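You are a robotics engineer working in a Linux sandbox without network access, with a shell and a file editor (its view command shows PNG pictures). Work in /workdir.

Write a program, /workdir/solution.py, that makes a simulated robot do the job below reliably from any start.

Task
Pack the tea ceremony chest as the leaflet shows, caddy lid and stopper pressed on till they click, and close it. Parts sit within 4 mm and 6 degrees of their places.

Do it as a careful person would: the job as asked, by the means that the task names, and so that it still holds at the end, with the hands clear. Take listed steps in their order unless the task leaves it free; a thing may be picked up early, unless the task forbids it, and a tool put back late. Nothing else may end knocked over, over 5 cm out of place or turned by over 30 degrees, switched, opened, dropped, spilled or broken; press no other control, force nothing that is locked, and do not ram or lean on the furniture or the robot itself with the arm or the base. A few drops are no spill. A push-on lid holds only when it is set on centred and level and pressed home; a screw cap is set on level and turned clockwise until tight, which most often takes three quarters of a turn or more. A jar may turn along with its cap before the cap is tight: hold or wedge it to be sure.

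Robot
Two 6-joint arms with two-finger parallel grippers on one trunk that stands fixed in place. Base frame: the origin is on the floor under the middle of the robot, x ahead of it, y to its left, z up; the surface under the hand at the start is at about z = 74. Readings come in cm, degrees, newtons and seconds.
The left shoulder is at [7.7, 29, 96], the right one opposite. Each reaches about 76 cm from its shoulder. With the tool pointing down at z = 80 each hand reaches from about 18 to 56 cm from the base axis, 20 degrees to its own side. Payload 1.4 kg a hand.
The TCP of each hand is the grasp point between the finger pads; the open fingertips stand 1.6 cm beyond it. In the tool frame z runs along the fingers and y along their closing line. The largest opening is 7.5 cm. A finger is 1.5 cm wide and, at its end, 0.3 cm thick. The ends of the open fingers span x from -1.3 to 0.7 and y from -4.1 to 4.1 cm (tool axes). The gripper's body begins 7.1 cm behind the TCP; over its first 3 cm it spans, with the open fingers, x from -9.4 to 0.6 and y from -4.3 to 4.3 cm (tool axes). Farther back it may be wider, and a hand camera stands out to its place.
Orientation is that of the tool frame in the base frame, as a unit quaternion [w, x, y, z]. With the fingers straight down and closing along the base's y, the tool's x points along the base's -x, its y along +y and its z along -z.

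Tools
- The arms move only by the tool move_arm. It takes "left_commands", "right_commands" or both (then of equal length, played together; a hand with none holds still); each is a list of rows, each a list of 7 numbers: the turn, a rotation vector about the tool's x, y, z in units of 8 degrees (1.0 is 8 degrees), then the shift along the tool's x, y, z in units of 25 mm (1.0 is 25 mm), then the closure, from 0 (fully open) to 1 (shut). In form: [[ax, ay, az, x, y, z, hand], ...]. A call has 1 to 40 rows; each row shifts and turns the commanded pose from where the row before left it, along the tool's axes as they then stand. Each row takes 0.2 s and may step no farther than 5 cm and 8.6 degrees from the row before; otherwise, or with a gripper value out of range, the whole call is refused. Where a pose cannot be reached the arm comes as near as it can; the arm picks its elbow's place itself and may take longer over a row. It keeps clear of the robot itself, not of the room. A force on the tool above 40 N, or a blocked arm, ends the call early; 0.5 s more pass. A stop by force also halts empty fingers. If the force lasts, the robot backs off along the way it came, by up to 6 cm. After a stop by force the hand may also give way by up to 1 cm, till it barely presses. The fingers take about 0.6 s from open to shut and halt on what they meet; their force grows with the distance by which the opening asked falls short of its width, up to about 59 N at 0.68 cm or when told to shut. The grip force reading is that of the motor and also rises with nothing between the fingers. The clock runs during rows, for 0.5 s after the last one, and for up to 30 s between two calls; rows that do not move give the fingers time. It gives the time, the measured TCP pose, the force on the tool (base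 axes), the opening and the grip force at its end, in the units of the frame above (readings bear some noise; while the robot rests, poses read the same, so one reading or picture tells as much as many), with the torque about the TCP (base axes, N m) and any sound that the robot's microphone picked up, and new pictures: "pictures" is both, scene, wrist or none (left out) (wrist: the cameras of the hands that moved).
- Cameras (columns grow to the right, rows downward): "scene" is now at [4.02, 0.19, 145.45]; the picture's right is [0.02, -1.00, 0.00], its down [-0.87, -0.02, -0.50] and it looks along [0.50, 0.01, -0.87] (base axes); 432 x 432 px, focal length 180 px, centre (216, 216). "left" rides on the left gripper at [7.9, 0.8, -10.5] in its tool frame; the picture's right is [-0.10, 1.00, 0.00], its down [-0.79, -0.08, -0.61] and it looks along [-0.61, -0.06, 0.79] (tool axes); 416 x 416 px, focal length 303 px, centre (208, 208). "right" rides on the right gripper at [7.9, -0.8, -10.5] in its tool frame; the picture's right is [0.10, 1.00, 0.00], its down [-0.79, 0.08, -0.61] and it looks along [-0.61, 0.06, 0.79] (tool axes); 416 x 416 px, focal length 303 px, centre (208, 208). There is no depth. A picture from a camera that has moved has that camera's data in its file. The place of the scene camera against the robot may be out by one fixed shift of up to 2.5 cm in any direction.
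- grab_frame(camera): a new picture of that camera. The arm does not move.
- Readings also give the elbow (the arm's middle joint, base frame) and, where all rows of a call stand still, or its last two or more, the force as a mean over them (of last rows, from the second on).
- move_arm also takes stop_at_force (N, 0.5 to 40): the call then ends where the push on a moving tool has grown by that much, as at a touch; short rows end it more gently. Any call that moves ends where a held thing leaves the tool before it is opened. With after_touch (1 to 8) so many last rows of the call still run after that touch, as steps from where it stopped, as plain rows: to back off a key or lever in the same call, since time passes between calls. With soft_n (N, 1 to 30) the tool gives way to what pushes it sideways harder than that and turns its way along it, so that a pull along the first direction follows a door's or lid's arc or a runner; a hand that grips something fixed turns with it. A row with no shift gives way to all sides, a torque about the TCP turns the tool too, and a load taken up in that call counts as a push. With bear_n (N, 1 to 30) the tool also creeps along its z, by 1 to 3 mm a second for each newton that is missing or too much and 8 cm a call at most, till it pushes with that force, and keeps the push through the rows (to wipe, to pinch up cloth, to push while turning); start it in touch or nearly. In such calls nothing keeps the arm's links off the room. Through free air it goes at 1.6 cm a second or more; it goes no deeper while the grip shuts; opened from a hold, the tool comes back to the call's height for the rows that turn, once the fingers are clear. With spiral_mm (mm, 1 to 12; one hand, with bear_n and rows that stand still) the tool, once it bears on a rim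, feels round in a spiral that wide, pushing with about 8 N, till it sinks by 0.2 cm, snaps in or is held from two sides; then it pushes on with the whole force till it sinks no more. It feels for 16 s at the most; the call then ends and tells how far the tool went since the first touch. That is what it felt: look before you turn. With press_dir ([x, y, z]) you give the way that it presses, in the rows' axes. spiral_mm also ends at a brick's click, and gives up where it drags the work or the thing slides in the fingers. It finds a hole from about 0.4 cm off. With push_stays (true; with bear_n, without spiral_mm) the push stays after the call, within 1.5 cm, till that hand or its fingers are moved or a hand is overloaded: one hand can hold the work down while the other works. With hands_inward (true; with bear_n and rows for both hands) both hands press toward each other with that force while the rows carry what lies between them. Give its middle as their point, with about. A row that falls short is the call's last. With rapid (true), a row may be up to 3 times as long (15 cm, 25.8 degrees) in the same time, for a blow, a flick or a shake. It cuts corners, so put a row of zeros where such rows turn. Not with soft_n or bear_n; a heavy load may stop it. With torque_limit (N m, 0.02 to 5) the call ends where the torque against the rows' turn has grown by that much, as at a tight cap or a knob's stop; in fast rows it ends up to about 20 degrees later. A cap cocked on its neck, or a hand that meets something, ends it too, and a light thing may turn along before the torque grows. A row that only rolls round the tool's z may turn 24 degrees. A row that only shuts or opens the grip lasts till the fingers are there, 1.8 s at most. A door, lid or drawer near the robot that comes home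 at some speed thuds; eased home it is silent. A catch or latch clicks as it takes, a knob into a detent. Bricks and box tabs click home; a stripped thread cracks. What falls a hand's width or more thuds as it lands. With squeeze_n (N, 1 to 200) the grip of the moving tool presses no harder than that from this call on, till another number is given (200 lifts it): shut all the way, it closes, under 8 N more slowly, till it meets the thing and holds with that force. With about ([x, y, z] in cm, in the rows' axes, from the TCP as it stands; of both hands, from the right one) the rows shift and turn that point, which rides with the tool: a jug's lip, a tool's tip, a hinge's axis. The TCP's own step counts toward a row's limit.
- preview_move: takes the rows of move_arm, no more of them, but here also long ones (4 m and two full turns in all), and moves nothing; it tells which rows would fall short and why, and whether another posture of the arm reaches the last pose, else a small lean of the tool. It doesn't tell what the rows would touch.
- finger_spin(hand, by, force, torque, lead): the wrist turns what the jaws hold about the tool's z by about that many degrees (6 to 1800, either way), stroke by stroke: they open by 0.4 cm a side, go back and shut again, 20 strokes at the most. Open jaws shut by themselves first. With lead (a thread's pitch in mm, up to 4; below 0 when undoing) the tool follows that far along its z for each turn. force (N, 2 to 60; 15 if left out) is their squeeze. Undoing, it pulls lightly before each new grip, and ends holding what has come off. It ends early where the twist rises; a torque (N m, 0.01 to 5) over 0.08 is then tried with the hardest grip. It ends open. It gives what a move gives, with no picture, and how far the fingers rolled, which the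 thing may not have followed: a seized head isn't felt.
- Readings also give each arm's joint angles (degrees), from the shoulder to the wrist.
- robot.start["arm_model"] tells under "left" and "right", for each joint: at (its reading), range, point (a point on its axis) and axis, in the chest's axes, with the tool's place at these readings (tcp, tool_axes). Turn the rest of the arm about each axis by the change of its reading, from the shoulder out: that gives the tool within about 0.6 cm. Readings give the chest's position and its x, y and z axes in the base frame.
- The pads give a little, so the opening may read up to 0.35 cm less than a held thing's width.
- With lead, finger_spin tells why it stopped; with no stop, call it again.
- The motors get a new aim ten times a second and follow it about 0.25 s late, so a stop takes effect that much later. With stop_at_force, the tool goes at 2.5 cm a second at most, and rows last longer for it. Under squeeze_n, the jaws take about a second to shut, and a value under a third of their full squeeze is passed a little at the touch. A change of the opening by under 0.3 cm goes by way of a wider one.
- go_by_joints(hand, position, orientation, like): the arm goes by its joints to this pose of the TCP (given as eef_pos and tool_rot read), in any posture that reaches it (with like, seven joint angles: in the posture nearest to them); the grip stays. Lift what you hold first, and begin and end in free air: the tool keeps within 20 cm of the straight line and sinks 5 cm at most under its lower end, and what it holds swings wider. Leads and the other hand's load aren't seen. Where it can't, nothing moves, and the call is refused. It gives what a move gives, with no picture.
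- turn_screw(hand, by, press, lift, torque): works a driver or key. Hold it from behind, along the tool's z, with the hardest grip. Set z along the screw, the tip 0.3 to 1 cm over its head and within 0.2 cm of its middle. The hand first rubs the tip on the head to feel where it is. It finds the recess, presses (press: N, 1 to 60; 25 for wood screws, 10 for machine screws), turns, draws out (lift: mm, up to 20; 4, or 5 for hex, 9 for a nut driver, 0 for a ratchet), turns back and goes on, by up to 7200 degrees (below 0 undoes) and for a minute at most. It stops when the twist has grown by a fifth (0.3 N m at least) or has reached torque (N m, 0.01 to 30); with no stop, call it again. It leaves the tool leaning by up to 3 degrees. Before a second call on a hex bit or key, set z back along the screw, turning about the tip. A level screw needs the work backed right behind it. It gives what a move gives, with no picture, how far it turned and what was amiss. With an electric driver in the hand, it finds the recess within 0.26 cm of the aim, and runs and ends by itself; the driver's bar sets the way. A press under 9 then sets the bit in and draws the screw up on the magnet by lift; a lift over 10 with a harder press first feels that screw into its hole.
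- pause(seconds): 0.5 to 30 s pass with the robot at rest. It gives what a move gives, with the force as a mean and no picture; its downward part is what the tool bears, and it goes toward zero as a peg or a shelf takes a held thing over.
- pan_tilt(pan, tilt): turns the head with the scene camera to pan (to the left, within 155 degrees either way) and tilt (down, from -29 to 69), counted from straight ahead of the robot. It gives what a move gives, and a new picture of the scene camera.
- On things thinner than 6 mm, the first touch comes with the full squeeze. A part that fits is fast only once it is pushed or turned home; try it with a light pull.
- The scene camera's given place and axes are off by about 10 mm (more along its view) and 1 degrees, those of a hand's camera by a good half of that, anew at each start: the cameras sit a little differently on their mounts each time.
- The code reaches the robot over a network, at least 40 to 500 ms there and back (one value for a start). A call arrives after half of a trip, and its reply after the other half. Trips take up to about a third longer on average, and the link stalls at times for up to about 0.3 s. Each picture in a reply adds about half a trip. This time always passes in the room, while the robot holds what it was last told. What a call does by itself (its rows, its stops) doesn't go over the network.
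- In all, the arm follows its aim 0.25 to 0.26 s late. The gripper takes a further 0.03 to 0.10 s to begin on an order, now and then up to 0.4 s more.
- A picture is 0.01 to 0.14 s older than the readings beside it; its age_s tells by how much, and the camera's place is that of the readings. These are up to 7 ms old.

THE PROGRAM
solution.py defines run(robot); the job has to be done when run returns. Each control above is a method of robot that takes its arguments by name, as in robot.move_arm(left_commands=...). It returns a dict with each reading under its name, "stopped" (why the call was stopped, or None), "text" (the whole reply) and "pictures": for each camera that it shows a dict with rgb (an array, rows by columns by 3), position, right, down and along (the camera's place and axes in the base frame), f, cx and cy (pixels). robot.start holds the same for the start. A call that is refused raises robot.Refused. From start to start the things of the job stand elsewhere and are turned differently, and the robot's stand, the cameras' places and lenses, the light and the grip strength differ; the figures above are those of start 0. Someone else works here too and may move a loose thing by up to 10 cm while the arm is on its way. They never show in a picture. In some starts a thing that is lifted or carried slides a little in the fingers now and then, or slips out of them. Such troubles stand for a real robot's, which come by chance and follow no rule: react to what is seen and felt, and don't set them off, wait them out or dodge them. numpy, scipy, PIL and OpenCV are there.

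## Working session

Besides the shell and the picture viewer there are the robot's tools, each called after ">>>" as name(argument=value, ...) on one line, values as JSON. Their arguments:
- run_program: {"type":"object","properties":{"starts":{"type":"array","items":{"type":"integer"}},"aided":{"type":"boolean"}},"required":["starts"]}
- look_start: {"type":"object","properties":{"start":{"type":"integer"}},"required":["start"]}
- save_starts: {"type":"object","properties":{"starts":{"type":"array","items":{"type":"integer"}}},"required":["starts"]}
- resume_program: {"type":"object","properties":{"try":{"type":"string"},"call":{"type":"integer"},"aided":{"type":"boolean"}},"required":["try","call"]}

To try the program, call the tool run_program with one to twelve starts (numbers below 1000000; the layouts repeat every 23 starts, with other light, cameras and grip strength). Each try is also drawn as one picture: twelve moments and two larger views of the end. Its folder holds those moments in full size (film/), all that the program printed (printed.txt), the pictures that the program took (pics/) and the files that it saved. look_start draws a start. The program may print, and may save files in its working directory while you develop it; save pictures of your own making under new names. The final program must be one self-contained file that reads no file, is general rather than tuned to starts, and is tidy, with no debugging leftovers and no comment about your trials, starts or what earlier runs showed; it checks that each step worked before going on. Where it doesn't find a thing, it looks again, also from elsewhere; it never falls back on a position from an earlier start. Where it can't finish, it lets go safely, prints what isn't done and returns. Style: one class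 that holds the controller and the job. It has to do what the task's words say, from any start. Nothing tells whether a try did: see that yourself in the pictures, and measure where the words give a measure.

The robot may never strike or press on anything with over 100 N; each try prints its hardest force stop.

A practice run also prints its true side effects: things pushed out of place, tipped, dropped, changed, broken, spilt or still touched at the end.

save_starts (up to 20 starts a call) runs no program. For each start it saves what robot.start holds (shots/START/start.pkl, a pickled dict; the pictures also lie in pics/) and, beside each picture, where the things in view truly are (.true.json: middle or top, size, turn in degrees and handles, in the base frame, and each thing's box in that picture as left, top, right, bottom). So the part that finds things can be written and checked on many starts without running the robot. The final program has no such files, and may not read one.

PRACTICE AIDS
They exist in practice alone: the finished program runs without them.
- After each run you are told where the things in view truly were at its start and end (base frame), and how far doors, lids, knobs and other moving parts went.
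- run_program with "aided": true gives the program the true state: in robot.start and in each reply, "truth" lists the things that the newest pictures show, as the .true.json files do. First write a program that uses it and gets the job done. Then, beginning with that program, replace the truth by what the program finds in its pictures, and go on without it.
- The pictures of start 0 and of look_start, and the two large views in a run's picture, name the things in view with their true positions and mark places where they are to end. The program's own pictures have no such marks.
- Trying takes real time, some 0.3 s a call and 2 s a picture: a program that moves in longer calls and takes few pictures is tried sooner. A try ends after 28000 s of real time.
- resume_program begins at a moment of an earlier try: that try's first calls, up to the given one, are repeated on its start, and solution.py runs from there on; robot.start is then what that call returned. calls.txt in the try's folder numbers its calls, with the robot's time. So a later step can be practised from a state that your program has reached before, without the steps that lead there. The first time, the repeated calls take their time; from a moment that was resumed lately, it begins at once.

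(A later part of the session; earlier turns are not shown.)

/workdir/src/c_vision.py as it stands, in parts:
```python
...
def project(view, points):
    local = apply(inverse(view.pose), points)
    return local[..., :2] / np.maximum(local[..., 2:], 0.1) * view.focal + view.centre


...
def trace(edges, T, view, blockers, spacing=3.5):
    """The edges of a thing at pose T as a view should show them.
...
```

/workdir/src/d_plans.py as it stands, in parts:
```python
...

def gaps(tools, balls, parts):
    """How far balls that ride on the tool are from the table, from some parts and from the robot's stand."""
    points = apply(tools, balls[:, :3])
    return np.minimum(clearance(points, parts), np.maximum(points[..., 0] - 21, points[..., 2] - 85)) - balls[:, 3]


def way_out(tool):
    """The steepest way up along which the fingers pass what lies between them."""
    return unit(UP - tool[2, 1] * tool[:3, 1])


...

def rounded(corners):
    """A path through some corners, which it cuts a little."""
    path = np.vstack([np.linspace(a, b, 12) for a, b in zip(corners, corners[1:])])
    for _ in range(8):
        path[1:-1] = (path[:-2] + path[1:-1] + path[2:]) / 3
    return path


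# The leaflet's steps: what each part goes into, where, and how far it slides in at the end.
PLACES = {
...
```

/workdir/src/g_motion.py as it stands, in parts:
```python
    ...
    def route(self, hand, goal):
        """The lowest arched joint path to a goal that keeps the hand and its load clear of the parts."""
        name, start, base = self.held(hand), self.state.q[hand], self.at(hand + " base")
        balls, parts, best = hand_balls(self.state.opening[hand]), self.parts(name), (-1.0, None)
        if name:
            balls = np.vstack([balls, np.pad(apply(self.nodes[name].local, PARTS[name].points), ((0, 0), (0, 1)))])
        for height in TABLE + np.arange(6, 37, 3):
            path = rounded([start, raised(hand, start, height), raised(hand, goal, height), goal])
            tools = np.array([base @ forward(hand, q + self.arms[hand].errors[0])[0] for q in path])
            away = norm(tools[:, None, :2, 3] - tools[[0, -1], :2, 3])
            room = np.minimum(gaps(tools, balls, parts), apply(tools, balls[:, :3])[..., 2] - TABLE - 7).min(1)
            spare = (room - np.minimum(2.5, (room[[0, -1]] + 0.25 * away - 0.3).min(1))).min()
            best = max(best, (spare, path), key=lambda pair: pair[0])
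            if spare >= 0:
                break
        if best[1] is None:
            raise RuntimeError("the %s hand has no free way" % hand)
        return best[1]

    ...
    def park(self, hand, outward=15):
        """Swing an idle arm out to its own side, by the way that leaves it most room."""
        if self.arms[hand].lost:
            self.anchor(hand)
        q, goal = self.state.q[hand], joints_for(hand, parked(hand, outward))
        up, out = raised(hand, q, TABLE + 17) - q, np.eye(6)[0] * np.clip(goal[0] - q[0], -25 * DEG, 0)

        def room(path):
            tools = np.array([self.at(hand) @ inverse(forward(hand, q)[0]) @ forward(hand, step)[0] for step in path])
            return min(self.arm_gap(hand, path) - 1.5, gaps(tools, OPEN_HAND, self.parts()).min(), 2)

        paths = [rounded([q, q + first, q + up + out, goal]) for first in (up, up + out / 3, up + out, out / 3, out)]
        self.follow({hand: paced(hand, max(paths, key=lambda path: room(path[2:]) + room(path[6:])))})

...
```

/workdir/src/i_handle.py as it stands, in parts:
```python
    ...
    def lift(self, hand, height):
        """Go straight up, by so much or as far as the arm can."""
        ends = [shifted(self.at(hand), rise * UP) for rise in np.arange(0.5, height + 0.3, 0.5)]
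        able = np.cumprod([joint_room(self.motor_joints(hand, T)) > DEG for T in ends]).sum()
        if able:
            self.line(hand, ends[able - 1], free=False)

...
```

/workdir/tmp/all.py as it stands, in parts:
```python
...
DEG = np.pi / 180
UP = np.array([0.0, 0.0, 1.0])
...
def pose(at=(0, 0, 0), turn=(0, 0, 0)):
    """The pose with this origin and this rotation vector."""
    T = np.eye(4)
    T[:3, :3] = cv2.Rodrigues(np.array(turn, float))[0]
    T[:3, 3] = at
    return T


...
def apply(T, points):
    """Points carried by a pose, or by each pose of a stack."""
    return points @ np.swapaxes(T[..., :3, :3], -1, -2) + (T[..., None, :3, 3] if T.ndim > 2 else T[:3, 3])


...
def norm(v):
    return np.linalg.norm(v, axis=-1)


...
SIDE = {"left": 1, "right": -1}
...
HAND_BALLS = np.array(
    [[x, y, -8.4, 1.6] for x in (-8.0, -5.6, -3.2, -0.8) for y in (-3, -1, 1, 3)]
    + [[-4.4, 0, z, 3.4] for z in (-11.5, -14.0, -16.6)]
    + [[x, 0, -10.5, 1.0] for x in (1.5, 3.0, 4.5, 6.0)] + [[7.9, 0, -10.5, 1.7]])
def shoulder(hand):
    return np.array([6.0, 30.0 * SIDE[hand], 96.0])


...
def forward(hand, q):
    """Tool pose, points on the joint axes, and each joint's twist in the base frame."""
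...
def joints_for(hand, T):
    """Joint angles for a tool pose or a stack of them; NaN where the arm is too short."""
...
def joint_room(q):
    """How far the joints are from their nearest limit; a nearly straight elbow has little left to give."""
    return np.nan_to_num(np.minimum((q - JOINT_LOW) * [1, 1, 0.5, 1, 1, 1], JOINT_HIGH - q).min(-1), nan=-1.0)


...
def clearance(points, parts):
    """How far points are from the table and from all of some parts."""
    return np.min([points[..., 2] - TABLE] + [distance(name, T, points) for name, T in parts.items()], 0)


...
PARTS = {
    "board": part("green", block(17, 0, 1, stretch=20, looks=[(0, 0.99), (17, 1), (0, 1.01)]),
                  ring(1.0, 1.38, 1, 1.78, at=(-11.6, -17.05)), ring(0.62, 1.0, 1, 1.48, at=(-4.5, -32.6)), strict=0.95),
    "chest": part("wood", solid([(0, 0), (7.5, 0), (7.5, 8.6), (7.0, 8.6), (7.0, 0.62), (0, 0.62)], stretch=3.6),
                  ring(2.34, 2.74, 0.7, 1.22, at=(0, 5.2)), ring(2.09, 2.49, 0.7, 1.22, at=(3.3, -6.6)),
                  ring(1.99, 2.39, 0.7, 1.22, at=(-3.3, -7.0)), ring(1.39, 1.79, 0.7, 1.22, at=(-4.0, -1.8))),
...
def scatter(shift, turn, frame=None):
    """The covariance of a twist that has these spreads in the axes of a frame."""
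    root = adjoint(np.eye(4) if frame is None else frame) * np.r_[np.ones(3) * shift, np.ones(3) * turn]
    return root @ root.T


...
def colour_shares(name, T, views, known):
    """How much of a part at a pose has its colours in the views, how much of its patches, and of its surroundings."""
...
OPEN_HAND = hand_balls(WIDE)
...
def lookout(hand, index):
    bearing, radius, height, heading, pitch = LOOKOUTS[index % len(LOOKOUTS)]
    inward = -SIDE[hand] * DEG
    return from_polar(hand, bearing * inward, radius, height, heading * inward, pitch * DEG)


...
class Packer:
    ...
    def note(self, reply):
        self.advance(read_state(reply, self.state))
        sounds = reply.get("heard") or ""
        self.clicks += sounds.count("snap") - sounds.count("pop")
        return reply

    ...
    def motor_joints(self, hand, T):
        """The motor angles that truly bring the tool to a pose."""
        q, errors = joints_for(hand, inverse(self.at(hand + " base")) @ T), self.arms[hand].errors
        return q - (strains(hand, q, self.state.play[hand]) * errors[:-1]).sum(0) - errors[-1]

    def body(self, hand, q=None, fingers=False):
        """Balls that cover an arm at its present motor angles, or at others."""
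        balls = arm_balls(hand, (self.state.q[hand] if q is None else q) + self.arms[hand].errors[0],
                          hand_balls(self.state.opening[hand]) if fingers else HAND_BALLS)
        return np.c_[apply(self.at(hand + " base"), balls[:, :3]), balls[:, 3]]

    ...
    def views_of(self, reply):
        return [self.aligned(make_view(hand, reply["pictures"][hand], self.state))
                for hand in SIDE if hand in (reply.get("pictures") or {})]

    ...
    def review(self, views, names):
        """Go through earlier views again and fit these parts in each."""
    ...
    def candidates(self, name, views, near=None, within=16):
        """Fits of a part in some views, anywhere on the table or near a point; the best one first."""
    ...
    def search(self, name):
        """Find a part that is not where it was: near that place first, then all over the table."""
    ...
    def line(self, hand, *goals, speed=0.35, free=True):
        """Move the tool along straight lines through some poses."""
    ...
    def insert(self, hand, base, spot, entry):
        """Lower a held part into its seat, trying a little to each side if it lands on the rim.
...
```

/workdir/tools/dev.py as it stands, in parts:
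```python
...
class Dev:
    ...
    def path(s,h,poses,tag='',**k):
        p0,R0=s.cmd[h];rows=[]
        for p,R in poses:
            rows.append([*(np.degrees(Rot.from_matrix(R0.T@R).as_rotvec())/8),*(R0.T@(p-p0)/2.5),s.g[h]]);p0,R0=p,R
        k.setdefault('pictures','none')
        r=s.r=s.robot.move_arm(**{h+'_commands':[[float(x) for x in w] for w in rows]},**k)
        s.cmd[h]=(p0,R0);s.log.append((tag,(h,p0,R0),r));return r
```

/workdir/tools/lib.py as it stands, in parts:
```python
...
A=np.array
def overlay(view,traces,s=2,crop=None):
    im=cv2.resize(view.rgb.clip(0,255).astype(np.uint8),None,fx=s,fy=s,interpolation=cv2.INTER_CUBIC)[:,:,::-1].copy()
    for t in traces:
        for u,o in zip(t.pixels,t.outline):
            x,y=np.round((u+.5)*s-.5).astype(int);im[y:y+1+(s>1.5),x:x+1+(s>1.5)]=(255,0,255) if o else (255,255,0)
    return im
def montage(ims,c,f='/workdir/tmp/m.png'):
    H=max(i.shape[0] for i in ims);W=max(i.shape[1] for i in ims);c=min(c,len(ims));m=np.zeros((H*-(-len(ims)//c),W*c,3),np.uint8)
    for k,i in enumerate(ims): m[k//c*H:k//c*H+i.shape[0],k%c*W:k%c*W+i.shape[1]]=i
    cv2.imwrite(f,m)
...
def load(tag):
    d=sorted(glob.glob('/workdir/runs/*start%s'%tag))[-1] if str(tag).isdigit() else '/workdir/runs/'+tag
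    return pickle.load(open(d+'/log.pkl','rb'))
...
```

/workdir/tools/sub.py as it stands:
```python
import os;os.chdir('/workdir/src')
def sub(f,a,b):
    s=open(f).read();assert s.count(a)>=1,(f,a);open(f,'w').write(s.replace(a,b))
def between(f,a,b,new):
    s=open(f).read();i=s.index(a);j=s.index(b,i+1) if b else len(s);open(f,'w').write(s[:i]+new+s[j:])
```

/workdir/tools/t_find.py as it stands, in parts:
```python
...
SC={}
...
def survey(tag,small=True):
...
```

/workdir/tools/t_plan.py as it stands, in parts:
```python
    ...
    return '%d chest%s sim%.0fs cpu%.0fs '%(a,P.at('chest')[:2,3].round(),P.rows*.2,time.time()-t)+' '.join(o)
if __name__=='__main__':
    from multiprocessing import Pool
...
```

>>> run_program(starts=[0])

```text
start 0: the program ran to its end; ended at 294 s after 1528 calls; force stops 0; side effects: none; picture: runs/023_start0/film.png
truly, at the start (base frame, cm): tea chest middle [53.0, 2.0, 79.3], turned -90.0 degrees; matcha bowl middle [50.7, -19.8, 77.8], turned -92.0 degrees; purple pad middle [61.2, -28.2, 75.4], turned -44.0 degrees; red caddy middle [35.5, -21.2, 76.6], turned -111.0 degrees; black tube middle [36.3, -37.4, 76.9], turned 83.0 degrees; bamboo whisk middle [30.2, -30.0, 78.4], turned -21.0 degrees; blue sweets jar middle [27.6, -19.4, 77.5], turned 174.0 degrees; pink holder middle [26.1, 27.4, 76.0], turned -70.0 degrees; linen roll middle [52.1, -37.2, 77.0], turned 94.0 degrees; upper tier middle [53.0, 27.2, 76.6], turned -90.0 degrees; scoop case middle [38.1, 36.6, 75.8], turned 78.0 degrees; folded hand fan middle [33.0, 28.0, 75.8], turned -90.0 degrees; chest lid middle [35.0, 2.0, 76.3], turned -90.0 degrees; caddy lid middle [44.8, -36.5, 75.6], turned 123.0 degrees; straw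 stopper middle [63.8, -33.7, 75.1], turned -162.0 degrees; green work board middle [44.5, 2.0, 74.9], turned -90.0 degrees
truly, at the end (base frame, cm): tea chest middle [53.0, 2.0, 79.3], turned -90.0 degrees; matcha bowl middle [50.7, -19.8, 77.8], turned -92.0 degrees; purple pad middle [61.2, -28.2, 75.4], turned -44.0 degrees; red caddy middle [35.5, -21.2, 76.6], turned -111.0 degrees; black tube middle [36.3, -37.4, 76.9], turned 83.0 degrees; bamboo whisk middle [30.2, -30.0, 78.4], turned -21.0 degrees; blue sweets jar middle [27.6, -19.4, 77.5], turned 174.0 degrees; pink holder middle [26.1, 27.4, 76.0], turned -70.0 degrees; linen roll middle [52.1, -37.2, 77.0], turned 94.0 degrees; upper tier middle [53.0, 27.2, 76.6], turned -90.0 degrees; scoop case middle [38.1, 36.6, 75.8], turned 78.0 degrees; folded hand fan middle [33.0, 28.0, 75.8], turned -90.0 degrees; chest lid middle [35.0, 2.0, 76.3], turned -90.0 degrees; caddy lid middle [44.8, -36.5, 75.6], turned 123.0 degrees; straw stopper middle [63.8, -33.7, 75.1], turned -162.0 degrees; green work board middle [44.5, 2.0, 74.9], turned -90.0 degrees
1518
calls 11 real 681 cpu 15
```

```bash
cd /workdir; cat > tools/body.py <<'E'
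import sys,re;sys.path.insert(0,'tools')
from lib import *
from collections import Counter
D=pickle.load(open('runs/023_start0/pv.pkl','rb'))
C=Counter();B=[];F=[]
for h,qs,t in D:
    m=re.search(r'\(row (\d+): ([^;)]*)',t)
    C[m.group(2) if m else 'ok']+=1
    k=int(m.group(1)) if m else 41
    F+=list(qs[max(1,k-12):k:1][::-1][::3])
    if m and 'body' in m.group(2): B.append((qs[k]+qs[k-1])/2)
B=A(B);F=A(F)
def pts(q):
    T,p,_=forward('left',q);return np.vstack([p[2:5],apply(T,A([[-4.4,0,-10],[7.9,0,-10.5],[0,0,0.]]))])
PB=A([pts(q) for q in B]);PF=A([pts(q) for q in F])
if __name__=='__main__':
    print(C)
    import matplotlib;matplotlib.use('Agg');import matplotlib.pyplot as plt
    f,a=plt.subplots(3,4,figsize=(16,11));sh=shoulder('left')
    for j,(i,n) in enumerate(((1,'j4'),(2,'wrist'),(3,'hand'),(5,'tcp'))):
        for P,c,s in((PF,'c',1),(PB,'r',3)):
            a[0,j].scatter(norm(P[:,i,:2]-sh[:2]),P[:,i,2],c=c,s=s);a[1,j].scatter(P[:,i,0],P[:,i,1],c=c,s=s)
        a[0,j].set_title(n+' r,z');a[1,j].set_title(n+' x,y')
    for j,(u,v) in enumerate(((1,2),(2,3),(0,2),(4,2))):
        for P,c,s in((F,'c',1),(B,'r',3)): a[2,j].scatter(P[:,u]/DEG,P[:,v]/DEG,c=c,s=s)
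        a[2,j].set_title('q%d q%d'%(u,v))
    plt.tight_layout();plt.savefig('tmp/m.png',dpi=70)
E
python tools/body.py
```

```text
Counter({'ok': 1104, "the arm would meet the robot's body": 414})Traceback (most recent call last):
  File "/workdir/tools/body.py", line 18, in <module>
    import matplotlib;matplotlib.use('Agg');import matplotlib.pyplot as plt
    ^^^^^^^^^^^^^^^^^
ModuleNotFoundError: No module named 'matplotlib'
```

View /workdir/tmp/m.png

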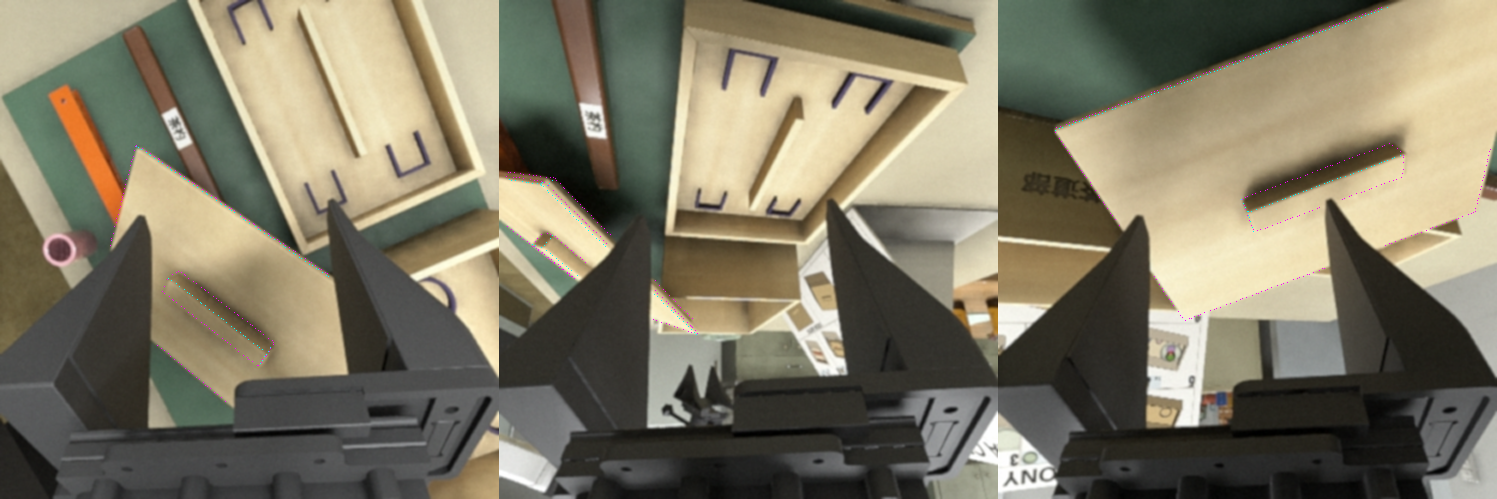

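```bash
cd /workdir; python - <<'E'
s=open('tools/body.py').read()
s=s[:s.index("if __name__")]+'''
def sc(title,f,b,lo,hi):
    im=np.full((340,340,3),255,np.uint8);k=340/(hi[0]-lo[0])
    for g in range(-200,200,10):
        cv2.line(im,(int((g-lo[0])*k),0),(int((g-lo[0])*k),340),(220,)*3);cv2.line(im,(0,340-int((g-lo[1])*k)),(340,340-int((g-lo[1])*k)),(220,)*3)
    for P,c,r in((f,(220,200,100),0),(b,(0,0,220),1)):
        for x,y in P: cv2.circle(im,(int((x-lo[0])*k),340-int((y-lo[1])*k)),r,c,-1)
    cv2.putText(im,title+str(lo),(3,12),0,.45,(0,0,0));return im
if __name__=='__main__':
    sh=shoulder('left');ims=[]
    for i,n in ((2,'wrist'),(3,'hand'),(4,'cam'),(5,'tcp')): ims.append(sc(n+' r,z',*[np.c_[norm(P[:,i,:2]-sh[:2]),P[:,i,2]] for P in(PF,PB)],(0,70),(60,130)))
    for i,n in ((2,'wrist'),(3,'hand'),(4,'cam'),(5,'tcp')): ims.append(sc(n+' x,y',PF[:,i,:2],PB[:,i,:2],(-10,0),(50,60)))
    montage(ims,4)
'''
open('tools/body.py','w').write(s)
E
python tools/body.py
```

```text
(no output)
```

View /workdir/tmp/m.png

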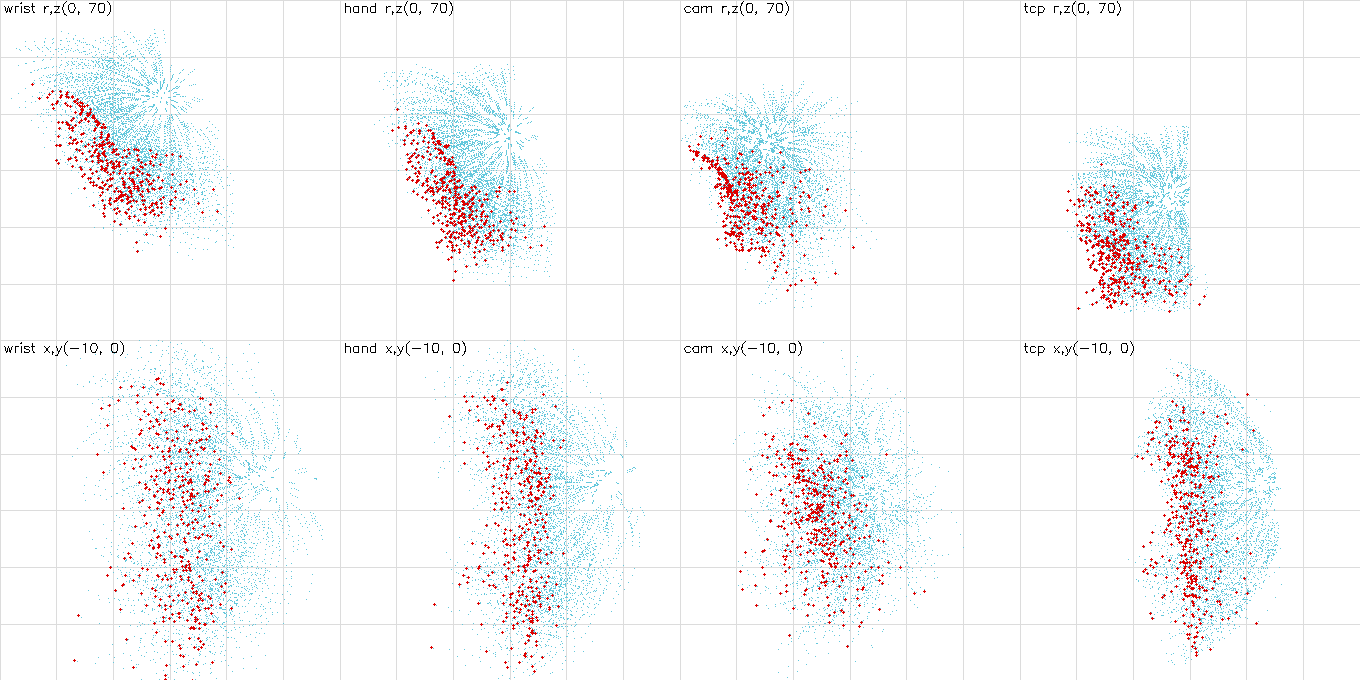

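```bash
cd /workdir; cat > tmp/q.py <<'E'
import sys;sys.path.insert(0,'tools')
from body import *
from scipy.optimize import least_squares
TB=A([forward('left',q)[0] for q in B]);TF=A([forward('left',q)[0] for q in F[::2]])
bl=OPEN_HAND;pb=apply(TB,bl[:,:3]);pf=apply(TF,bl[:,:3]);sh=shoulder('left')
def parts(p,P):
    x,z=P[...,0],P[...,2];r=norm(P[...,:2]-sh[:2]);rad=bl[:,3].copy();rad[-1]=p[6]
    a=norm(np.stack([x-p[0],z-p[1],abs(P[...,1])-p[2]],-1).clip(0))-p[7]
    b=np.hypot((r-p[3]).clip(0),(z-p[4]).clip(0))-p[5]
    return np.stack([a-rad,b-rad],-1)
def g(p,P): return parts(p,P).min((1,2))
best=None
for z0 in (85,90,94):
  for x0 in (10,19):
    r=least_squares(lambda p:np.r_[g(p,pb),g(p,pf).clip(max=0)],[x0,z0,45,3,96,5,1.7,1],loss='soft_l1',f_scale=.3)
    print(r.cost,r.x)
    if best is None or r.cost<best.cost: best=r
p=best.x;e=g(p,pb);print(np.percentile(e,[0,1,5,25,50,75,95,99,100]),np.percentile(g(p,pf),[0,.1,1]))
G=parts(p,pb);k=G.reshape(len(G),-1).argmin(1)
for i in np.argsort(-e)[:10]: print(e[i].round(1),k[i]%2,bl[k[i]//2],pb[i,k[i]//2],B[i]/DEG)
E
python tmp/q.py
```

```text
46.30919163251362 [17.29 85.7  43.17 -0.63 95.97  6.81  1.15 -0.  ]
49.661596112968084 [19.39 95.45 44.82  2.   97.68  3.49  1.67 -1.67]
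49.661596124958784 [19.39 95.45 44.82  2.   97.68  3.49  1.67 -1.67]
5.385061596641094e-10 [ 33.38 113.29  57.77 -14.65 103.72  13.35  -3.91  -3.4 ]
49.52989734004419 [19.21 96.   44.32  2.46 98.15  2.8   1.76 -1.75]
0.09338789486243626 [ 29.06 109.41  57.1    5.28 103.82  -1.14  -0.59  -3.4 ]
[0. 0. 0. 0. 0. 0. 0. 0. 0.] [0. 0. 0.]
0.0 0 [ -4.4   0.  -11.5   3.4] [23.15 32.26 92.61] [ -2.21  -8.12 155.07  30.43 108.2   38.91]
0.0 0 [ -4.4   0.  -11.5   3.4] [ 18.3   31.15 102.92] [-16.52 -33.21 144.35  70.94  62.17 -61.43]
0.0 0 [ -4.4   0.  -11.5   3.4] [25.16 10.49 88.56] [ 44.65  26.09 126.47  40.78  85.36  -6.51]
0.0 0 [ -4.4   0.  -11.5   3.4] [ 16.63  38.49 102.86] [-45.35 -35.61 144.96  62.32  71.91 -59.85]
0.0 0 [ -4.4   0.  -11.5   3.4] [ 18.31  32.38 102.  ] [-25.94 -30.77 146.79  69.19  50.75 -75.77]
0.0 0 [ -4.4   0.  -11.5   3.4] [ 19.53  37.23 105.62] [-26.51 -30.94 136.13  67.04  94.82  13.66]
0.0 0 [ -4.4   0.  -11.5   3.4] [22.88  6.83 90.4 ] [ 56.8   21.2  127.8   34.16 106.31 -77.46]
0.0 0 [ -4.4   0.  -11.5   3.4] [22.36 37.73 95.8 ] [-28.58   2.33 138.62  63.32  78.35  30.3 ]
0.0 0 [ -4.4   0.  -11.5   3.4] [22.48 44.78 97.39] [-41.82  -2.85 136.2   48.87  90.28  20.15]
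0.0 0 [ -4.4   0.  -11.5   3.4] [19.44 20.36 98.39] [ 32.77 -31.66 155.13  34.75  80.66 -24.62]
```

```bash
cd /workdir; cat > tmp/q.py <<'E'
import sys;sys.path.insert(0,'tools')
from body import *
from scipy.optimize import least_squares
TB=A([forward('left',q)[0] for q in B]);TF=A([forward('left',q)[0] for q in F])
bl=np.vstack([OPEN_HAND[:-len(HAND_BALLS)].reshape(12,13,4)[1::2,::3].reshape(-1,4),HAND_BALLS]);pb=apply(TB,bl[:,:3]);pf=apply(TF,bl[:,:3]);sh=shoulder('left')
pf=pf[(pf[...,0].min(1)<24)]
def box(d): return norm(d.clip(0))+d.max(-1).clip(max=0)
def parts(p,P):
    x,z=P[...,0],P[...,2];r=norm(P[...,:2]-sh[:2]);rad=bl[:,3].copy();rad[-5:]+=p[6]
    a=box(np.stack([x-p[0],z-p[1],abs(P[...,1])-p[2]],-1))-rad
    b=box(np.stack([r-p[3],z-p[4]],-1))-p[5]-bl[:,3]
    return np.stack([a,b],-1)
def g(p,P): return parts(p,P).min((1,2))
best=None
for z0 in (85,90,95):
  for c in (0,-30):
    r=least_squares(lambda p:np.r_[g(p,pb),g(p,pf).clip(max=0)],[17,z0,43,1,96,5,c],loss='soft_l1',f_scale=.3,max_nfev=30)
    print(r.cost,r.x)
    if best is None or r.cost<best.cost: best=r
p=best.x;e=g(p,pb);print(np.percentile(e,[0,1,5,25,50,75,95,99,100]),np.percentile(g(p,pf),[0,.1,1]))
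G=parts(p,pb);k=G.reshape(len(G),-1).argmin(1)
for i in np.argsort(-e)[:10]: print(e[i].round(1),k[i]%2,bl[k[i]//2],pb[i,k[i]//2],B[i]/DEG)
E
python tmp/q.py
```

```text
61.87015747306634 [16.24 85.98 43.32 -0.87 95.2   6.92 -1.2 ]
86.6066472787364 [ 16.22  86.13  43.62  -1.87  94.39   8.13 -30.  ]
61.87092363912609 [16.24 85.98 43.32 -0.87 95.2   6.92 -1.18]
86.6072834255734 [ 16.22  86.13  43.62  -1.81  94.43   8.07 -30.  ]
61.870923639126374 [16.24 85.98 43.32 -0.87 95.2   6.92 -1.18]
334.4260380882144 [  -0.91  107.24 5168.62 -215.43  -17.47  248.04  -30.  ]
[-2.75 -1.07 -0.51 -0.1   0.09  0.54  1.4   2.58  2.84] [-4.53 -2.49 -0.63]
2.8 0 [  7.9   0.  -10.5   1.7] [19.58  6.14 81.99] [ 48.5   22.15 129.31  38.25 129.04  96.09]
2.7 0 [  7.9   0.  -10.5   1.7] [ 7.2  40.56 89.17] [-78.73 -32.12 160.09  15.86  59.99 -21.76]
2.7 0 [  7.9   0.  -10.5   1.7] [19.42 39.81 83.89] [-39.36  21.57 138.11   8.65  92.41   5.53]
2.6 0 [  7.9   0.  -10.5   1.7] [19.33 18.39 84.45] [ 22.53   3.29 152.1    1.23 108.11  40.06]
2.6 0 [  7.9   0.  -10.5   1.7] [19.31 43.57 78.84] [-50.24  20.51 153.59 -34.2   70.22  -2.62]
2.6 0 [  7.9   0.  -10.5   1.7] [19.3  40.41 82.37] [-28.44   7.58 155.76 -19.37  87.58 -14.52]
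2.5 0 [-0.01 -3.89  1.55  0.  ] [10.86 15.17 88.5 ] [ 96.08  13.47 122.11  68.82 113.8  -31.48]
2.2 0 [  7.9   0.  -10.5   1.7] [18.89  9.8  80.24] [ 49.14  18.48 143.77 -11.55 122.66  40.85]
2.1 1 [  7.9   0.  -10.5   1.7] [15.01 26.21 96.59] [ 18.73 -39.81 146.67  33.05  69.73  -7.13]
2.1 0 [  7.9   0.  -10.5   1.7] [18.79 12.13 85.15] [ 37.76   6.86 142.67  17.92 120.26  61.99]
```

```bash
cd /workdir; cat > tmp/q.py <<'E'
import sys;sys.path.insert(0,'tools')
from body import *
B=np.vstack([B,A([[8.7,-37.7,134.7,71.6,88,-7],[14.5,-14.4,142.7,37.4,92,3],[-14.6,-23.1,146.6,39.4,87,-14]])*DEG])
TB=A([forward('left',q)[0] for q in B]);TF=A([forward('left',q)[0] for q in F])
bl=OPEN_HAND[:-5];sh=shoulder('left')
def box(d): return norm(d.clip(0))+d.max(-1).clip(max=0)
def g(T):
    P=apply(T,bl[:,:3]);return (box(np.stack([P[...,0]-16.2,P[...,2]-86,abs(P[...,1])-43.3],-1))-bl[:,3]).min(1)
e=g(TB);print(np.histogram(e,np.arange(-3,5,.5)))
cam=A([[7.9,0.8,-10.5]]);cb=apply(TB,cam)[e>1.2,0];cf=apply(TF,cam)[:,0]
ims=[sc('r,z',*[np.c_[norm(P[:,:2]-sh[:2]),P[:,2]] for P in(cf,cb)],(0,76),(30,106)),sc('x,z',cf[:,::2],cb[:,::2],(0,76),(30,106))]
for a,b in((88,97),(97,110)): ims.append(sc('xy z%d'%a,cf[(cf[:,2]>a)&(cf[:,2]<b),:2],cb[(cb[:,2]>a)&(cb[:,2]<b),:2],(0,15),(30,45)))
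montage(ims,4);print(cb[-3:])
E
python tmp/q.py
```

```text
(array([  1,   0,   0,   1,   5, 145,  86,  10,  12,   8,  10,   6,  11,  13,  17]), array([-3. , -2.5, -2. , -1.5, -1. , -0.5,  0. ,  0.5,  1. ,  1.5,  2. ,  2.5,  3. ,  3.5,  4. ,  4.5]))
[[  8.02  31.79 104.13]
 [ 15.56  27.91  94.95]
 [ 13.07  35.38  95.2 ]]
```

View /workdir/tmp/m.png

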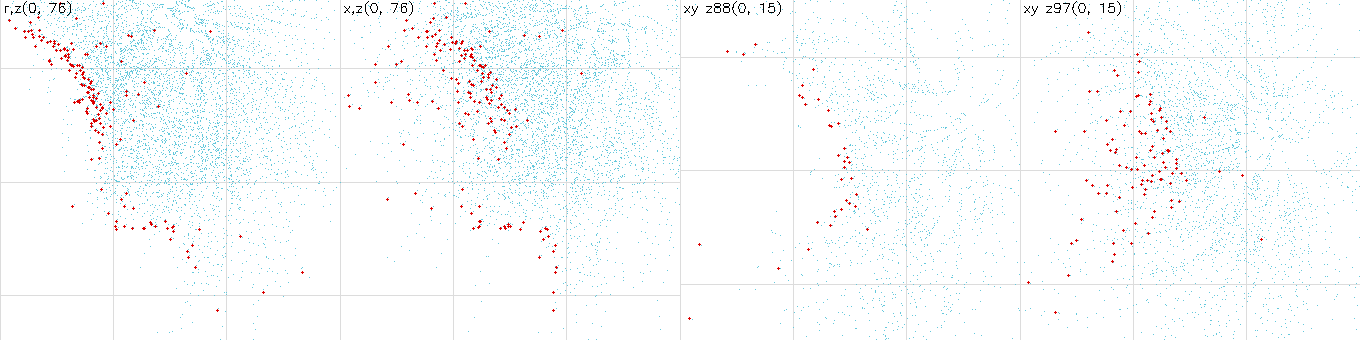

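```bash
cd /workdir/src; PYTHONPATH=../tools python - <<'E'
from sub import *
between('d_plans.py','def gaps(','def way_out','''def body_gaps(tools, balls):
    """How far balls that ride on the tool are from the robot's stand and from the posts under its shoulders."""
    x, y, z = np.moveaxis(apply(tools, balls[:, :3]), -1, 0)
    post = np.sqrt((x - 6) ** 2 + (abs(y) - 30) ** 2 + (z - 96.5).clip(0) ** 2) - 8.5
    return np.minimum(np.max([x - 18, abs(y) - 45, z - 86.5], 0), post) - balls[:, 3]


def gaps(tools, balls, parts):
    """How far balls that ride on the tool are from the table, from some parts and from the robot's body."""
    return np.minimum(clearance(apply(tools, balls[:, :3]), parts) - balls[:, 3], body_gaps(tools, balls) - 0.6)


def kept_off(hand, q):
    """Joint angles like q, but with the hand moved out till it is clear of the robot's body."""
    tools = np.array([pose((far, 0, far / 3)) for far in np.arange(0, 9, 0.5)]) @ forward(hand, q)[0]
    steps = (body_gaps(tools, OPEN_HAND).min(1) > 0.6).argmax()
    return q + (joints_for(hand, tools[steps]) - joints_for(hand, tools[0]) if steps else 0)


''')
between('d_plans.py','def rounded(','# The leaflet','''def rounded(hand, corners):
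    """A joint path through some corners, which it cuts a little."""
    path = np.vstack([np.linspace(a, b, 12) for a, b in zip(corners, corners[1:])])
    for _ in range(8):
        path[1:-1] = (path[:-2] + path[1:-1] + path[2:]) / 3
    path[1:-1] = [kept_off(hand, q) for q in path[1:-1]]
    return path


''')
sub('g_motion.py','rounded([start,','rounded(hand, [start,')
sub('g_motion.py','rounded([q,','rounded(hand, [q,')
sub('i_handle.py','''        able = np.cumprod([joint_room(self.motor_joints(hand, T)) > DEG for T in ends]).sum()
''','''        able = np.cumprod([joint_room(self.motor_joints(hand, T)) > DEG and body_gaps(T, OPEN_HAND).min() > 0 for T in ends]).sum()
''')
E
cd ..; cat > tmp/q.py <<'E'
import sys;sys.path.insert(0,'tools')
from body import *
B=np.vstack([B,A([[8.7,-37.7,134.7,71.6,88,-7],[14.5,-14.4,142.7,37.4,92,3],[-14.6,-23.1,146.6,39.4,87,-14]])*DEG])
TB=A([forward('left',q)[0] for q in B]);e=body_gaps(TB,OPEN_HAND).min(1)
print(np.percentile(e,[0,5,50,90,95,99,100]),e[-3:])
for i in np.argsort(-e)[:8]: print(e[i].round(1),B[i]/DEG,TB[i,:3,3],apply(TB[i],A([7.9,0,-10.5])))
for h in SIDE: print([body_gaps(lookout(h,i),OPEN_HAND).min().round(1) for i in range(12)])
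print([min(body_gaps(forward('left',q)[0],OPEN_HAND).min() for q in np.linspace(joints_for('left',lookout('left',i)),joints_for('left',lookout('left',i+1)),12)).round(1) for i in range(12)])
t=time.time();kept_off('left',B[-1]);print(time.time()-t,kept_off('left',B[-3])/DEG)
E
python tmp/q.py | sed 's/np.float64//g'
```

```text
[-4.74 -3.05 -1.77 -0.72 -0.53 -0.25  2.  ] [-2.29 -0.37 -1.77]
2.0 [ 96.08  13.47 122.11  68.82 113.8  -31.48] [12.94 11.96 90.17] [ 12.64  13.48 103.22]
0.4 [-78.73 -32.12 160.09  15.86  59.99 -21.76] [16.88 49.26 87.34] [ 7.2  40.56 89.17]
-0.1 [ 48.5   22.15 129.31  38.25 129.04  96.09] [28.2  15.59 78.97] [19.58  6.14 81.99]
-0.2 [ 13.71  11.63 130.4   67.3   71.18   8.87] [16.34 21.3  88.38] [ 15.17  23.88 101.21]
-0.2 [ 45.33  11.73 121.14  67.08  89.28  29.2 ] [16.7  15.83 88.33] [ 12.03  15.26 100.59]
-0.3 [-39.36  21.57 138.11   8.65  92.41   5.53] [26.24 46.96 75.24] [19.42 39.81 83.89]
-0.3 [ 65.73  21.51 108.29  69.2   99.74   5.19] [17.43 10.55 88.36] [ 13.48  13.27 100.59]
-0.4 [ 14.5 -14.4 142.7  37.4  92.    3. ] [25.51 25.32 86.73] [15.4  27.12 94.93]
[(16.7), (8.0), (7.9), (8.0), (17.3), (22.2), (20.7), (17.1), (24.6), (21.4), (10.6), (15.2)]
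[(16.7), (8.0), (7.9), (8.0), (17.3), (22.2), (20.7), (17.1), (24.6), (21.4), (10.6), (15.2)]
[(7.9), (7.9), (7.9), (7.9), (17.3), (20.7), (17.1), (17.1), (21.4), (10.6), (10.6), (15.2)]
0.00047588348388671875 [  6.38 -26.52 126.33  68.88  87.54  -9.27]
```

```bash
cd /workdir; grep -e "cand ca" runs/021_start8/notes.txt runs/021_start9/notes.txt | cut -c1-200; cat tools/t_find.py
```

```text
runs/021_start8/notes.txt:16 50s    cand caddy 0.79 [ 33.  -25.1  75. ] t1
runs/021_start8/notes.txt:16 50s    cand cap 0.45 [ 27.4 -41.7  74.3] t2
runs/021_start8/notes.txt:16 50s    cand case 0.74 [41.1 24.4 75.1] t0
runs/021_start8/notes.txt:16 50s    cand cap 0.45 [ 27.4 -41.7  74.3] t2
runs/021_start8/notes.txt:25 96s    cand cap 0.40 [ 27.3 -41.6  74.4] t1
runs/021_start8/notes.txt:41 152s    cand cap 0.46 [ 27.4 -41.7  74.3] t1
runs/021_start8/notes.txt:50 181s    cand cap 0.42 [ 27.3 -41.5  74.5] t19
runs/021_start9/notes.txt:16 50s    cand caddy 0.63 [ 39.8 -26.3  75. ] t2
runs/021_start9/notes.txt:16 50s    cand cap 0.47 [ 39.8 -33.6  75. ] t1
runs/021_start9/notes.txt:16 50s    cand case 0.61 [28.9 24.8 75.1] t1
runs/021_start9/notes.txt:25 100s    cand cap 0.49 [ 39.8 -33.6  75. ] t1
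runs/021_start9/notes.txt:34 128s    cand cap 0.39 [ 39.8 -33.6  75. ] t0 0.25 [ 41.6 -29.7  79.4] t61
runs/021_start9/notes.txt:50 184s    cand cap 0.48 [ 39.8 -33.6  75. ] t1
runs/021_start9/notes.txt:59 209s    cand cap 0.41 [ 39.8 -33.6  75. ] t0 0.23 [ 41.  -29.9  78.9] t40
from lib import *
import lib
TAGS='100 101 102 107 116 117 118 119 120 121 127 129 132 135 137'.split()
def gauge(P,tr):
    N=[n for n in ('board',*RIMS) if n in P.nodes];a,b=[A([tr[n]['centre'][:2] for n in N]),A([P.at(n)[:2,3] for n in N])];za,zb=(a-a.mean(0))@[1,1j],(b-b.mean(0))@[1,1j]
    return yawed(np.angle(za@zb.conj()),[*a.mean(0),0])@pose([*-b.mean(0),0])
SC={}
for fn in ('box_fits','small_fits'):
    def w(name,*a,f=getattr(lib,fn)):
        r=f(name,*a);SC[name]=sorted(r,key=lambda f:-f.score);return r
    setattr(lib,fn,w)
def survey(tag,small=True):
    l=load(tag);P=Packer(Record(start=l[0][2]));V=[];t0=time.time()
    for i,(c,k,r) in enumerate(l):
        if i: P.note(r)
        vs=P.views_of(r)
        for v in vs: v.i=i
        V+=vs
        if c=='pan_tilt': P.find_board(r);break
    tr=first_truth(l[:i+1]);out=[tag];f=P.candidates
    if not small: P.candidates=lambda n,v:f(n,v) if n in RIMS else []
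    P.make_map(V);G=gauge(P,tr)
    for n in list(PARTS)[1:]:
        if n not in P.nodes: out.append('\n    MISS %s %s'%(n,['%.2f'%f.score for f in SC.get(n,[])][:4]));continue
        T=G@P.at(n);t=tr.get(n);f=SC[n][0]
        if not t: out.append(n+'?');continue
        e=apply(T,PARTS[n].middle)-t['centre'];tt=min(t['tilt'],180-t['tilt']) if n in REVERSIBLE else t['tilt'];dt=tilt_of(T)/DEG-tt;per=360 if n in MARKS else 180;dy=0 if PARTS[n].round else (yaw_of(T)/DEG-t['yaw']-90+per/2)%per-per/2
        if norm(e)>.6 or abs(dt)>6 or abs(dy)>3: out.append('\n    BAD %s %s dt%.0f dy%.0f m%.2f s%.2f'%(n,e,dt,dy,f.match,f.score))
        else: out.append('%s%.0f'%(n[:3],100*f.score))
        if n in MARKS: out.append('(%.0f/%.0f)'%tuple(100*mark_strength(n,P.at(n)@yawed(a),V,P.parts(n)) for a in (0,np.pi)))
    if small: pickle.dump((P.parts(),{h:(P.at(h+' base'),P.arms[h].errors) for h in SIDE}),open(f'/workdir/tmp/w{tag}.pkl','wb'))
    out.append('%.0fs'%(time.time()-t0))
    return P,V,' '.join(sorted(out,key=lambda s:s[0]=='\n'))
def one(tag): return survey(tag,'big' not in os.environ)[2]
if __name__=='__main__':
    from multiprocessing import Pool
    for o in Pool(2).imap(one,sys.argv[1:] or TAGS): print(o,flush=True)
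```

```bash
cd /workdir; cat src/c_vision.py; cat > tmp/q.py <<'E'
import sys;sys.path.insert(0,'tools')
from t_find import *
ims=[]
for tag in ('021_start9','021_start8'):
    P,V,o=survey(tag);print(o);l=load(tag);W=[]
    for i in range(17,26): 
        r=l[i][2]
        if 'left_eef_pos' in r: P.note(r)
        W+=P.views_of(r)
    P.review(W,list(P.parts()))
    f=P.candidates('cap',W,SC['cap'][0].pose[:3,3],7)[0];K=P.parts()
    print(f.score,f.match,f.detail,f.count,f.share,colour_shares('cap',f.pose,W,K))
    for v in W:
        c=project(v,f.pose[:3,3][None]+UP)[0].astype(int);im=overlay(v,[trace(PARTS['cap'].edges,f.pose,v,{'cap':f.pose})],2)
        ims.append(im[max(2*c[1]-115,0):2*c[1]+115,max(2*c[0]-115,0):2*c[0]+115])
montage(ims,6)
E
python tmp/q.py
```

```text
# --------------------------------------------------------------------------------- vision

def camera_pose(picture):
    u, _, v = np.linalg.svd(np.array([picture["right"], picture["down"], picture["along"]]).T)
    T = pose(picture["position"])
    T[:3, :3] = u @ v
    return T


def scatter(shift, turn, frame=None):
    """The covariance of a twist that has these spreads in the axes of a frame."""
    root = adjoint(np.eye(4) if frame is None else frame) * np.r_[np.ones(3) * shift, np.ones(3) * turn]
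    return root @ root.T


FIT_FLOOR = scatter(0.02, 0.1 * DEG)


def make_view(hand, picture, state):
    rgb = cv2.GaussianBlur(picture["rgb"].astype(np.float32), (0, 0), 0.6)
    return Record(hand=hand, camera=hand + " camera", state=state, rgb=rgb, focal=picture["f"], gains=np.ones(3),
                  pose=camera_pose(picture),
                  centre=np.array([picture["cx"], picture["cy"]]) - 0.5,
                  frame=np.pad(np.ones(np.array(rgb.shape[:2]) - 6, np.float32), 3))


def mask_robot(view, arms):
    """Mark where in a view the robot does not hide the scene."""
    view.clear = view.frame.copy()
    for hand, (tool, balls) in arms.items():
        bodies = [finger_cuts(view.state.opening[hand], side)[k:k + 2] for side in (1, -1) for k in range(len(FINGER) - 1)]
        for body in [*bodies, RAIL]:
            fill_hull(view.clear, view, apply(tool, body), 0)
        if view.hand != hand:
            for ball in balls:
                fill_hull(view.clear, view, ball[:3] + ball[3] * directions(40), 0)
    view.clear = cv2.erode(view.clear, np.ones((5, 5), np.uint8))


def project(view, points):
    local = apply(inverse(view.pose), points)
    return local[..., :2] / np.maximum(local[..., 2:], 0.1) * view.focal + view.centre


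def sample(image, pixels):
    """Image values at an array of pixel positions."""
    flat = pixels.reshape(-1, 2).astype(np.float32)
    grid = np.resize(flat, (len(flat) // 1024 + 1, 1024, 2))
    values = cv2.remap(image, grid, None, cv2.INTER_LINEAR, borderMode=cv2.BORDER_REPLICATE)
    return values.reshape((-1,) + image.shape[2:])[:len(flat)].reshape(pixels.shape[:-1] + image.shape[2:])


def fill_hull(image, view, points, value):
    points = points.reshape(-1, 3)
    points = points[(points - view.pose[:3, 3]) @ view.pose[:3, 2] > 1]
    if len(points):
        corners = np.clip(project(view, points), -9000, 9000).round().astype(np.int32)
        cv2.fillConvexPoly(image, cv2.convexHull(corners), value)


def hidden(points, eye, blockers):
    """Which of the points any of some parts hides from the eye."""
    result, sight = np.zeros(len(points), bool), unit(points - eye)
    for name, T in blockers.items():
        middle = apply(T, PARTS[name].middle) - eye
        near = ~result & (middle @ middle - (sight @ middle) ** 2 < PARTS[name].radius ** 2)
        if near.any():
            result[near] = hides(name, T, points[near], eye)
    return result


def trace(edges, T, view, blockers, spacing=3.5):
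    """The edges of a thing at pose T as a view should show them.

    Gives pixels, outward normals, how far each moves along its normal for a twist of the thing,
    which lie on an outline, and the share of the outline that is in sight.
    """
    eye = view.pose[:3, 3]
    ray = edges[:, :3] - apply(inverse(T), eye)
    first, second = (edges[:, 6:9] * ray).sum(1) < 0, (edges[:, 9:12] * ray).sum(1) < 0
    sharp = (edges[:, 6:9] * edges[:, 9:12]).sum(1) < 0.6
    keep = (first != second) | (first & second & sharp)
    edges, outline = edges[keep], (first != second)[keep]
    points = apply(T, edges[:, :3])
    pixels = project(view, points)
    run = project(view, points + edges[:, 3:6] @ T[:3, :3].T) - pixels
    keep = edges[:, 12] < norm(run) / spacing
    wanted = max(keep.sum(), 1)
    keep &= (sample(view.clear, pixels) > 0.99) & ((points - eye) @ view.pose[:3, 2] > 2)
    keep[keep] = ~hidden(points[keep], eye, blockers)
    edges, pixels = edges[keep], pixels[keep]
    normal = unit(run[keep])[:, ::-1] * [1, -1]
    to_camera = inverse(view.pose) @ T
    local = apply(to_camera, edges[:, :3])
    slope = np.c_[normal, -(normal * local[:, :2]).sum(1) / local[:, 2]] * (view.focal / local[:, 2:])
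    slope = slope @ to_camera[:3, :3]
    outward = np.where((slope * (edges[:, 6:9] + edges[:, 9:12])).sum(1, keepdims=True) < 0, -1, 1)
    return Record(pixels=pixels, normal=normal * outward, outline=outline[keep], share=keep.sum() / wanted,
                  moves=np.c_[slope, np.cross(edges[:, :3], slope)] * outward, strict=edges[:, 13:])


def edge_peaks(view, lines, reach, colours, fussy):
    """Edges across each traced point: their offsets in pixels and their strengths in 0..1."""
    offsets = np.arange(-2 * reach - 4, 2 * reach + 5) / 2
    across = lines.pixels[:, None] + offsets[:, None] * lines.normal[:, None]
    along = (lines.normal[:, ::-1] * [1, -1])[:, None]
    rgb = sum(sample(view.rgb, across + step * along) for step in (-1.3, 0, 1.3)) / 3
    rise = norm(rgb[:, 2:] - rgb[:, :-2]).astype(np.float32)
    around = cv2.dilate(rise, np.ones((1, 11), np.uint8))[:, 3:-3]
    before, here, after = rise[:, 2:-4], rise[:, 3:-3], rise[:, 4:-2]
    sharpness = np.maximum(here - 0.5 * np.minimum(rise[:, :-6], rise[:, 6:]), 0) ** 2
    noise = 3.0 + 0.025 * rgb[:, 4:-4].mean(-1)
    strength = (here > before) * (here >= after) * sharpness / (sharpness + noise ** 2) * here / (around + 1e-6)
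    if colours:
        strength *= 1 - fussy * lines.strict * (1 - likeness(rgb[:, :-8] * view.gains, colours))
    return offsets[4:-4] + np.clip(0.25 * (before - after) / np.minimum(before - 2 * here + after, -1e-6),
                                   -0.25, 0.25), strength


def best_shift(moves, strength, reach):
    """The most likely way, in units of its uncertainty, to move traced points onto edges."""
    rng = np.random.default_rng(0)
    _, spread, modes = np.linalg.svd(moves / np.sqrt(len(moves)), full_matrices=False)
    moves, rows = moves @ modes.T, np.arange(len(moves))
    width, best = max(1.0, spread[0] / 3), np.zeros((1, 6))
    tries = 1.2 * rng.normal(size=(1200, 6)) * np.minimum(1, spread / width)
    while True:
        tries = np.vstack([best, tries])
        table = np.minimum(cv2.GaussianBlur(strength.astype(np.float32), (0, 1), 2 * width) * 5 * width, 1)
        column = np.clip(2 * (tries @ moves.T + reach) + 0.5, 0, 4 * reach).astype(int)
        score = table[rows, column].mean(1) * min(40, len(moves) / 1.5) - 0.5 * (tries ** 2).sum(1)
        best = tries[np.argsort(-score)[:30]]
        if width < 0.9:
            return best[0] @ modes
        width *= 0.72
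        tries = np.repeat(best, 20, 0) + rng.normal(size=(600, 6)) * np.minimum(0.5, 0.7 * width / (spread + 1e-9))


def fit(name, edges, T, covariance, views, blockers, fussy=1.0):
    """Fit a thing to the edges in some views, from a pose and its covariance (own axes); fussy weighs its colours.

    Gives the pose, the information that the edges hold, and the share of them that was found.
    """
    values, vectors = np.linalg.eigh(covariance)
    root = vectors * np.sqrt(values.clip(1e-12))
    colours = PARTS[name].colours if name in PARTS else ["black", "grey"]
    z = np.zeros(6)
    for width in (None, 2.0, 1.2, 0.9):
        now = T @ nudge(root @ z)
        others = {**blockers, name: now} if name in PARTS else blockers
        traced = [(view, trace(edges, now, view, others)) for view in views]
        traced = [(view, lines) for view, lines in traced if len(lines.pixels) >= 8]
        if not traced:
            return None
        moves = np.vstack([lines.moves for _, lines in traced])
        scaled = moves @ root
        reach = int(2 * width + 1) if width else int(np.clip(3.5 * norm(scaled).max(), 4, 90))
        offset, strength = map(np.vstack, zip(*(edge_peaks(*pair, reach, colours, fussy) for pair in traced)))
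        if width is None:
            some = slice(None, None, len(moves) // 350 + 1)
            z = best_shift(scaled[some], strength[some], reach)
            continue
        chosen = np.arange(len(moves)), (strength * np.exp(-0.5 * (offset / width) ** 2)).argmax(1)
        offset, strength, before = offset[chosen], strength[chosen], z
        variance = 0.25 * max(1, len(moves) / (30 * len(traced)))
        for _ in range(4):
            left = offset - scaled @ (z - before)
            weight = strength ** 2 / (1 + (left / (0.6 * width)) ** 2) / variance
            z = np.linalg.solve(scaled.T * weight @ scaled + np.eye(6),
                                scaled.T * weight @ (offset + scaled @ before))
    found = np.minimum(1, 1.3 * strength) * np.exp(-0.5 * (left / 0.8) ** 2)
    outline = np.concatenate([lines.outline for _, lines in traced])
    worth = np.where(outline, 1.0, 0.5)
    return Record(pose=T @ nudge(root @ z), information=moves.T * weight @ moves, surprise=norm(z),
                  pull=moves.T * weight @ (offset + scaled @ before), count=len(moves),
                  share=max(lines.share for _, lines in traced), match=found @ worth / worth.sum(),
                  detail=(found - 0.35) @ ~outline / len(found))


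@lru_cache(64)
def finger_edges(opening):
    cuts = [finger_cuts(opening, side)[:-2] for side in (1, -1)]
    edges = np.vstack([loft_edges(np.concatenate([c[:1].mean(1, keepdims=True) + 0 * c[:1], c])) for c in cuts])
    edges[:, 13] = 0.6
    return edges


021_start9 che60 tie72 lid80 pad79 jar59 cad63 fan82 (89/23) hol57 cas61 (90/57) whi65 sto64 lin66 51s 
    MISS bowl ['0.55', '0.09', '0.07', '0.05'] 
    MISS cap ['0.47', '0.12', '0.09', '0.09'] 
    MISS tube ['0.52', '0.23', '0.20', '0.20']Traceback (most recent call last):
  File "/workdir/tmp/q.py", line 11, in <module>
    f=P.candidates('cap',W,SC['cap'][0].pose[:3,3],7)[0];K=P.parts()
      ~~~~~~~~~~~~~~~~~~~~~~~~~~~~~~~~~~~~~~~~~~~~~~~^^^
IndexError: list index out of range
```

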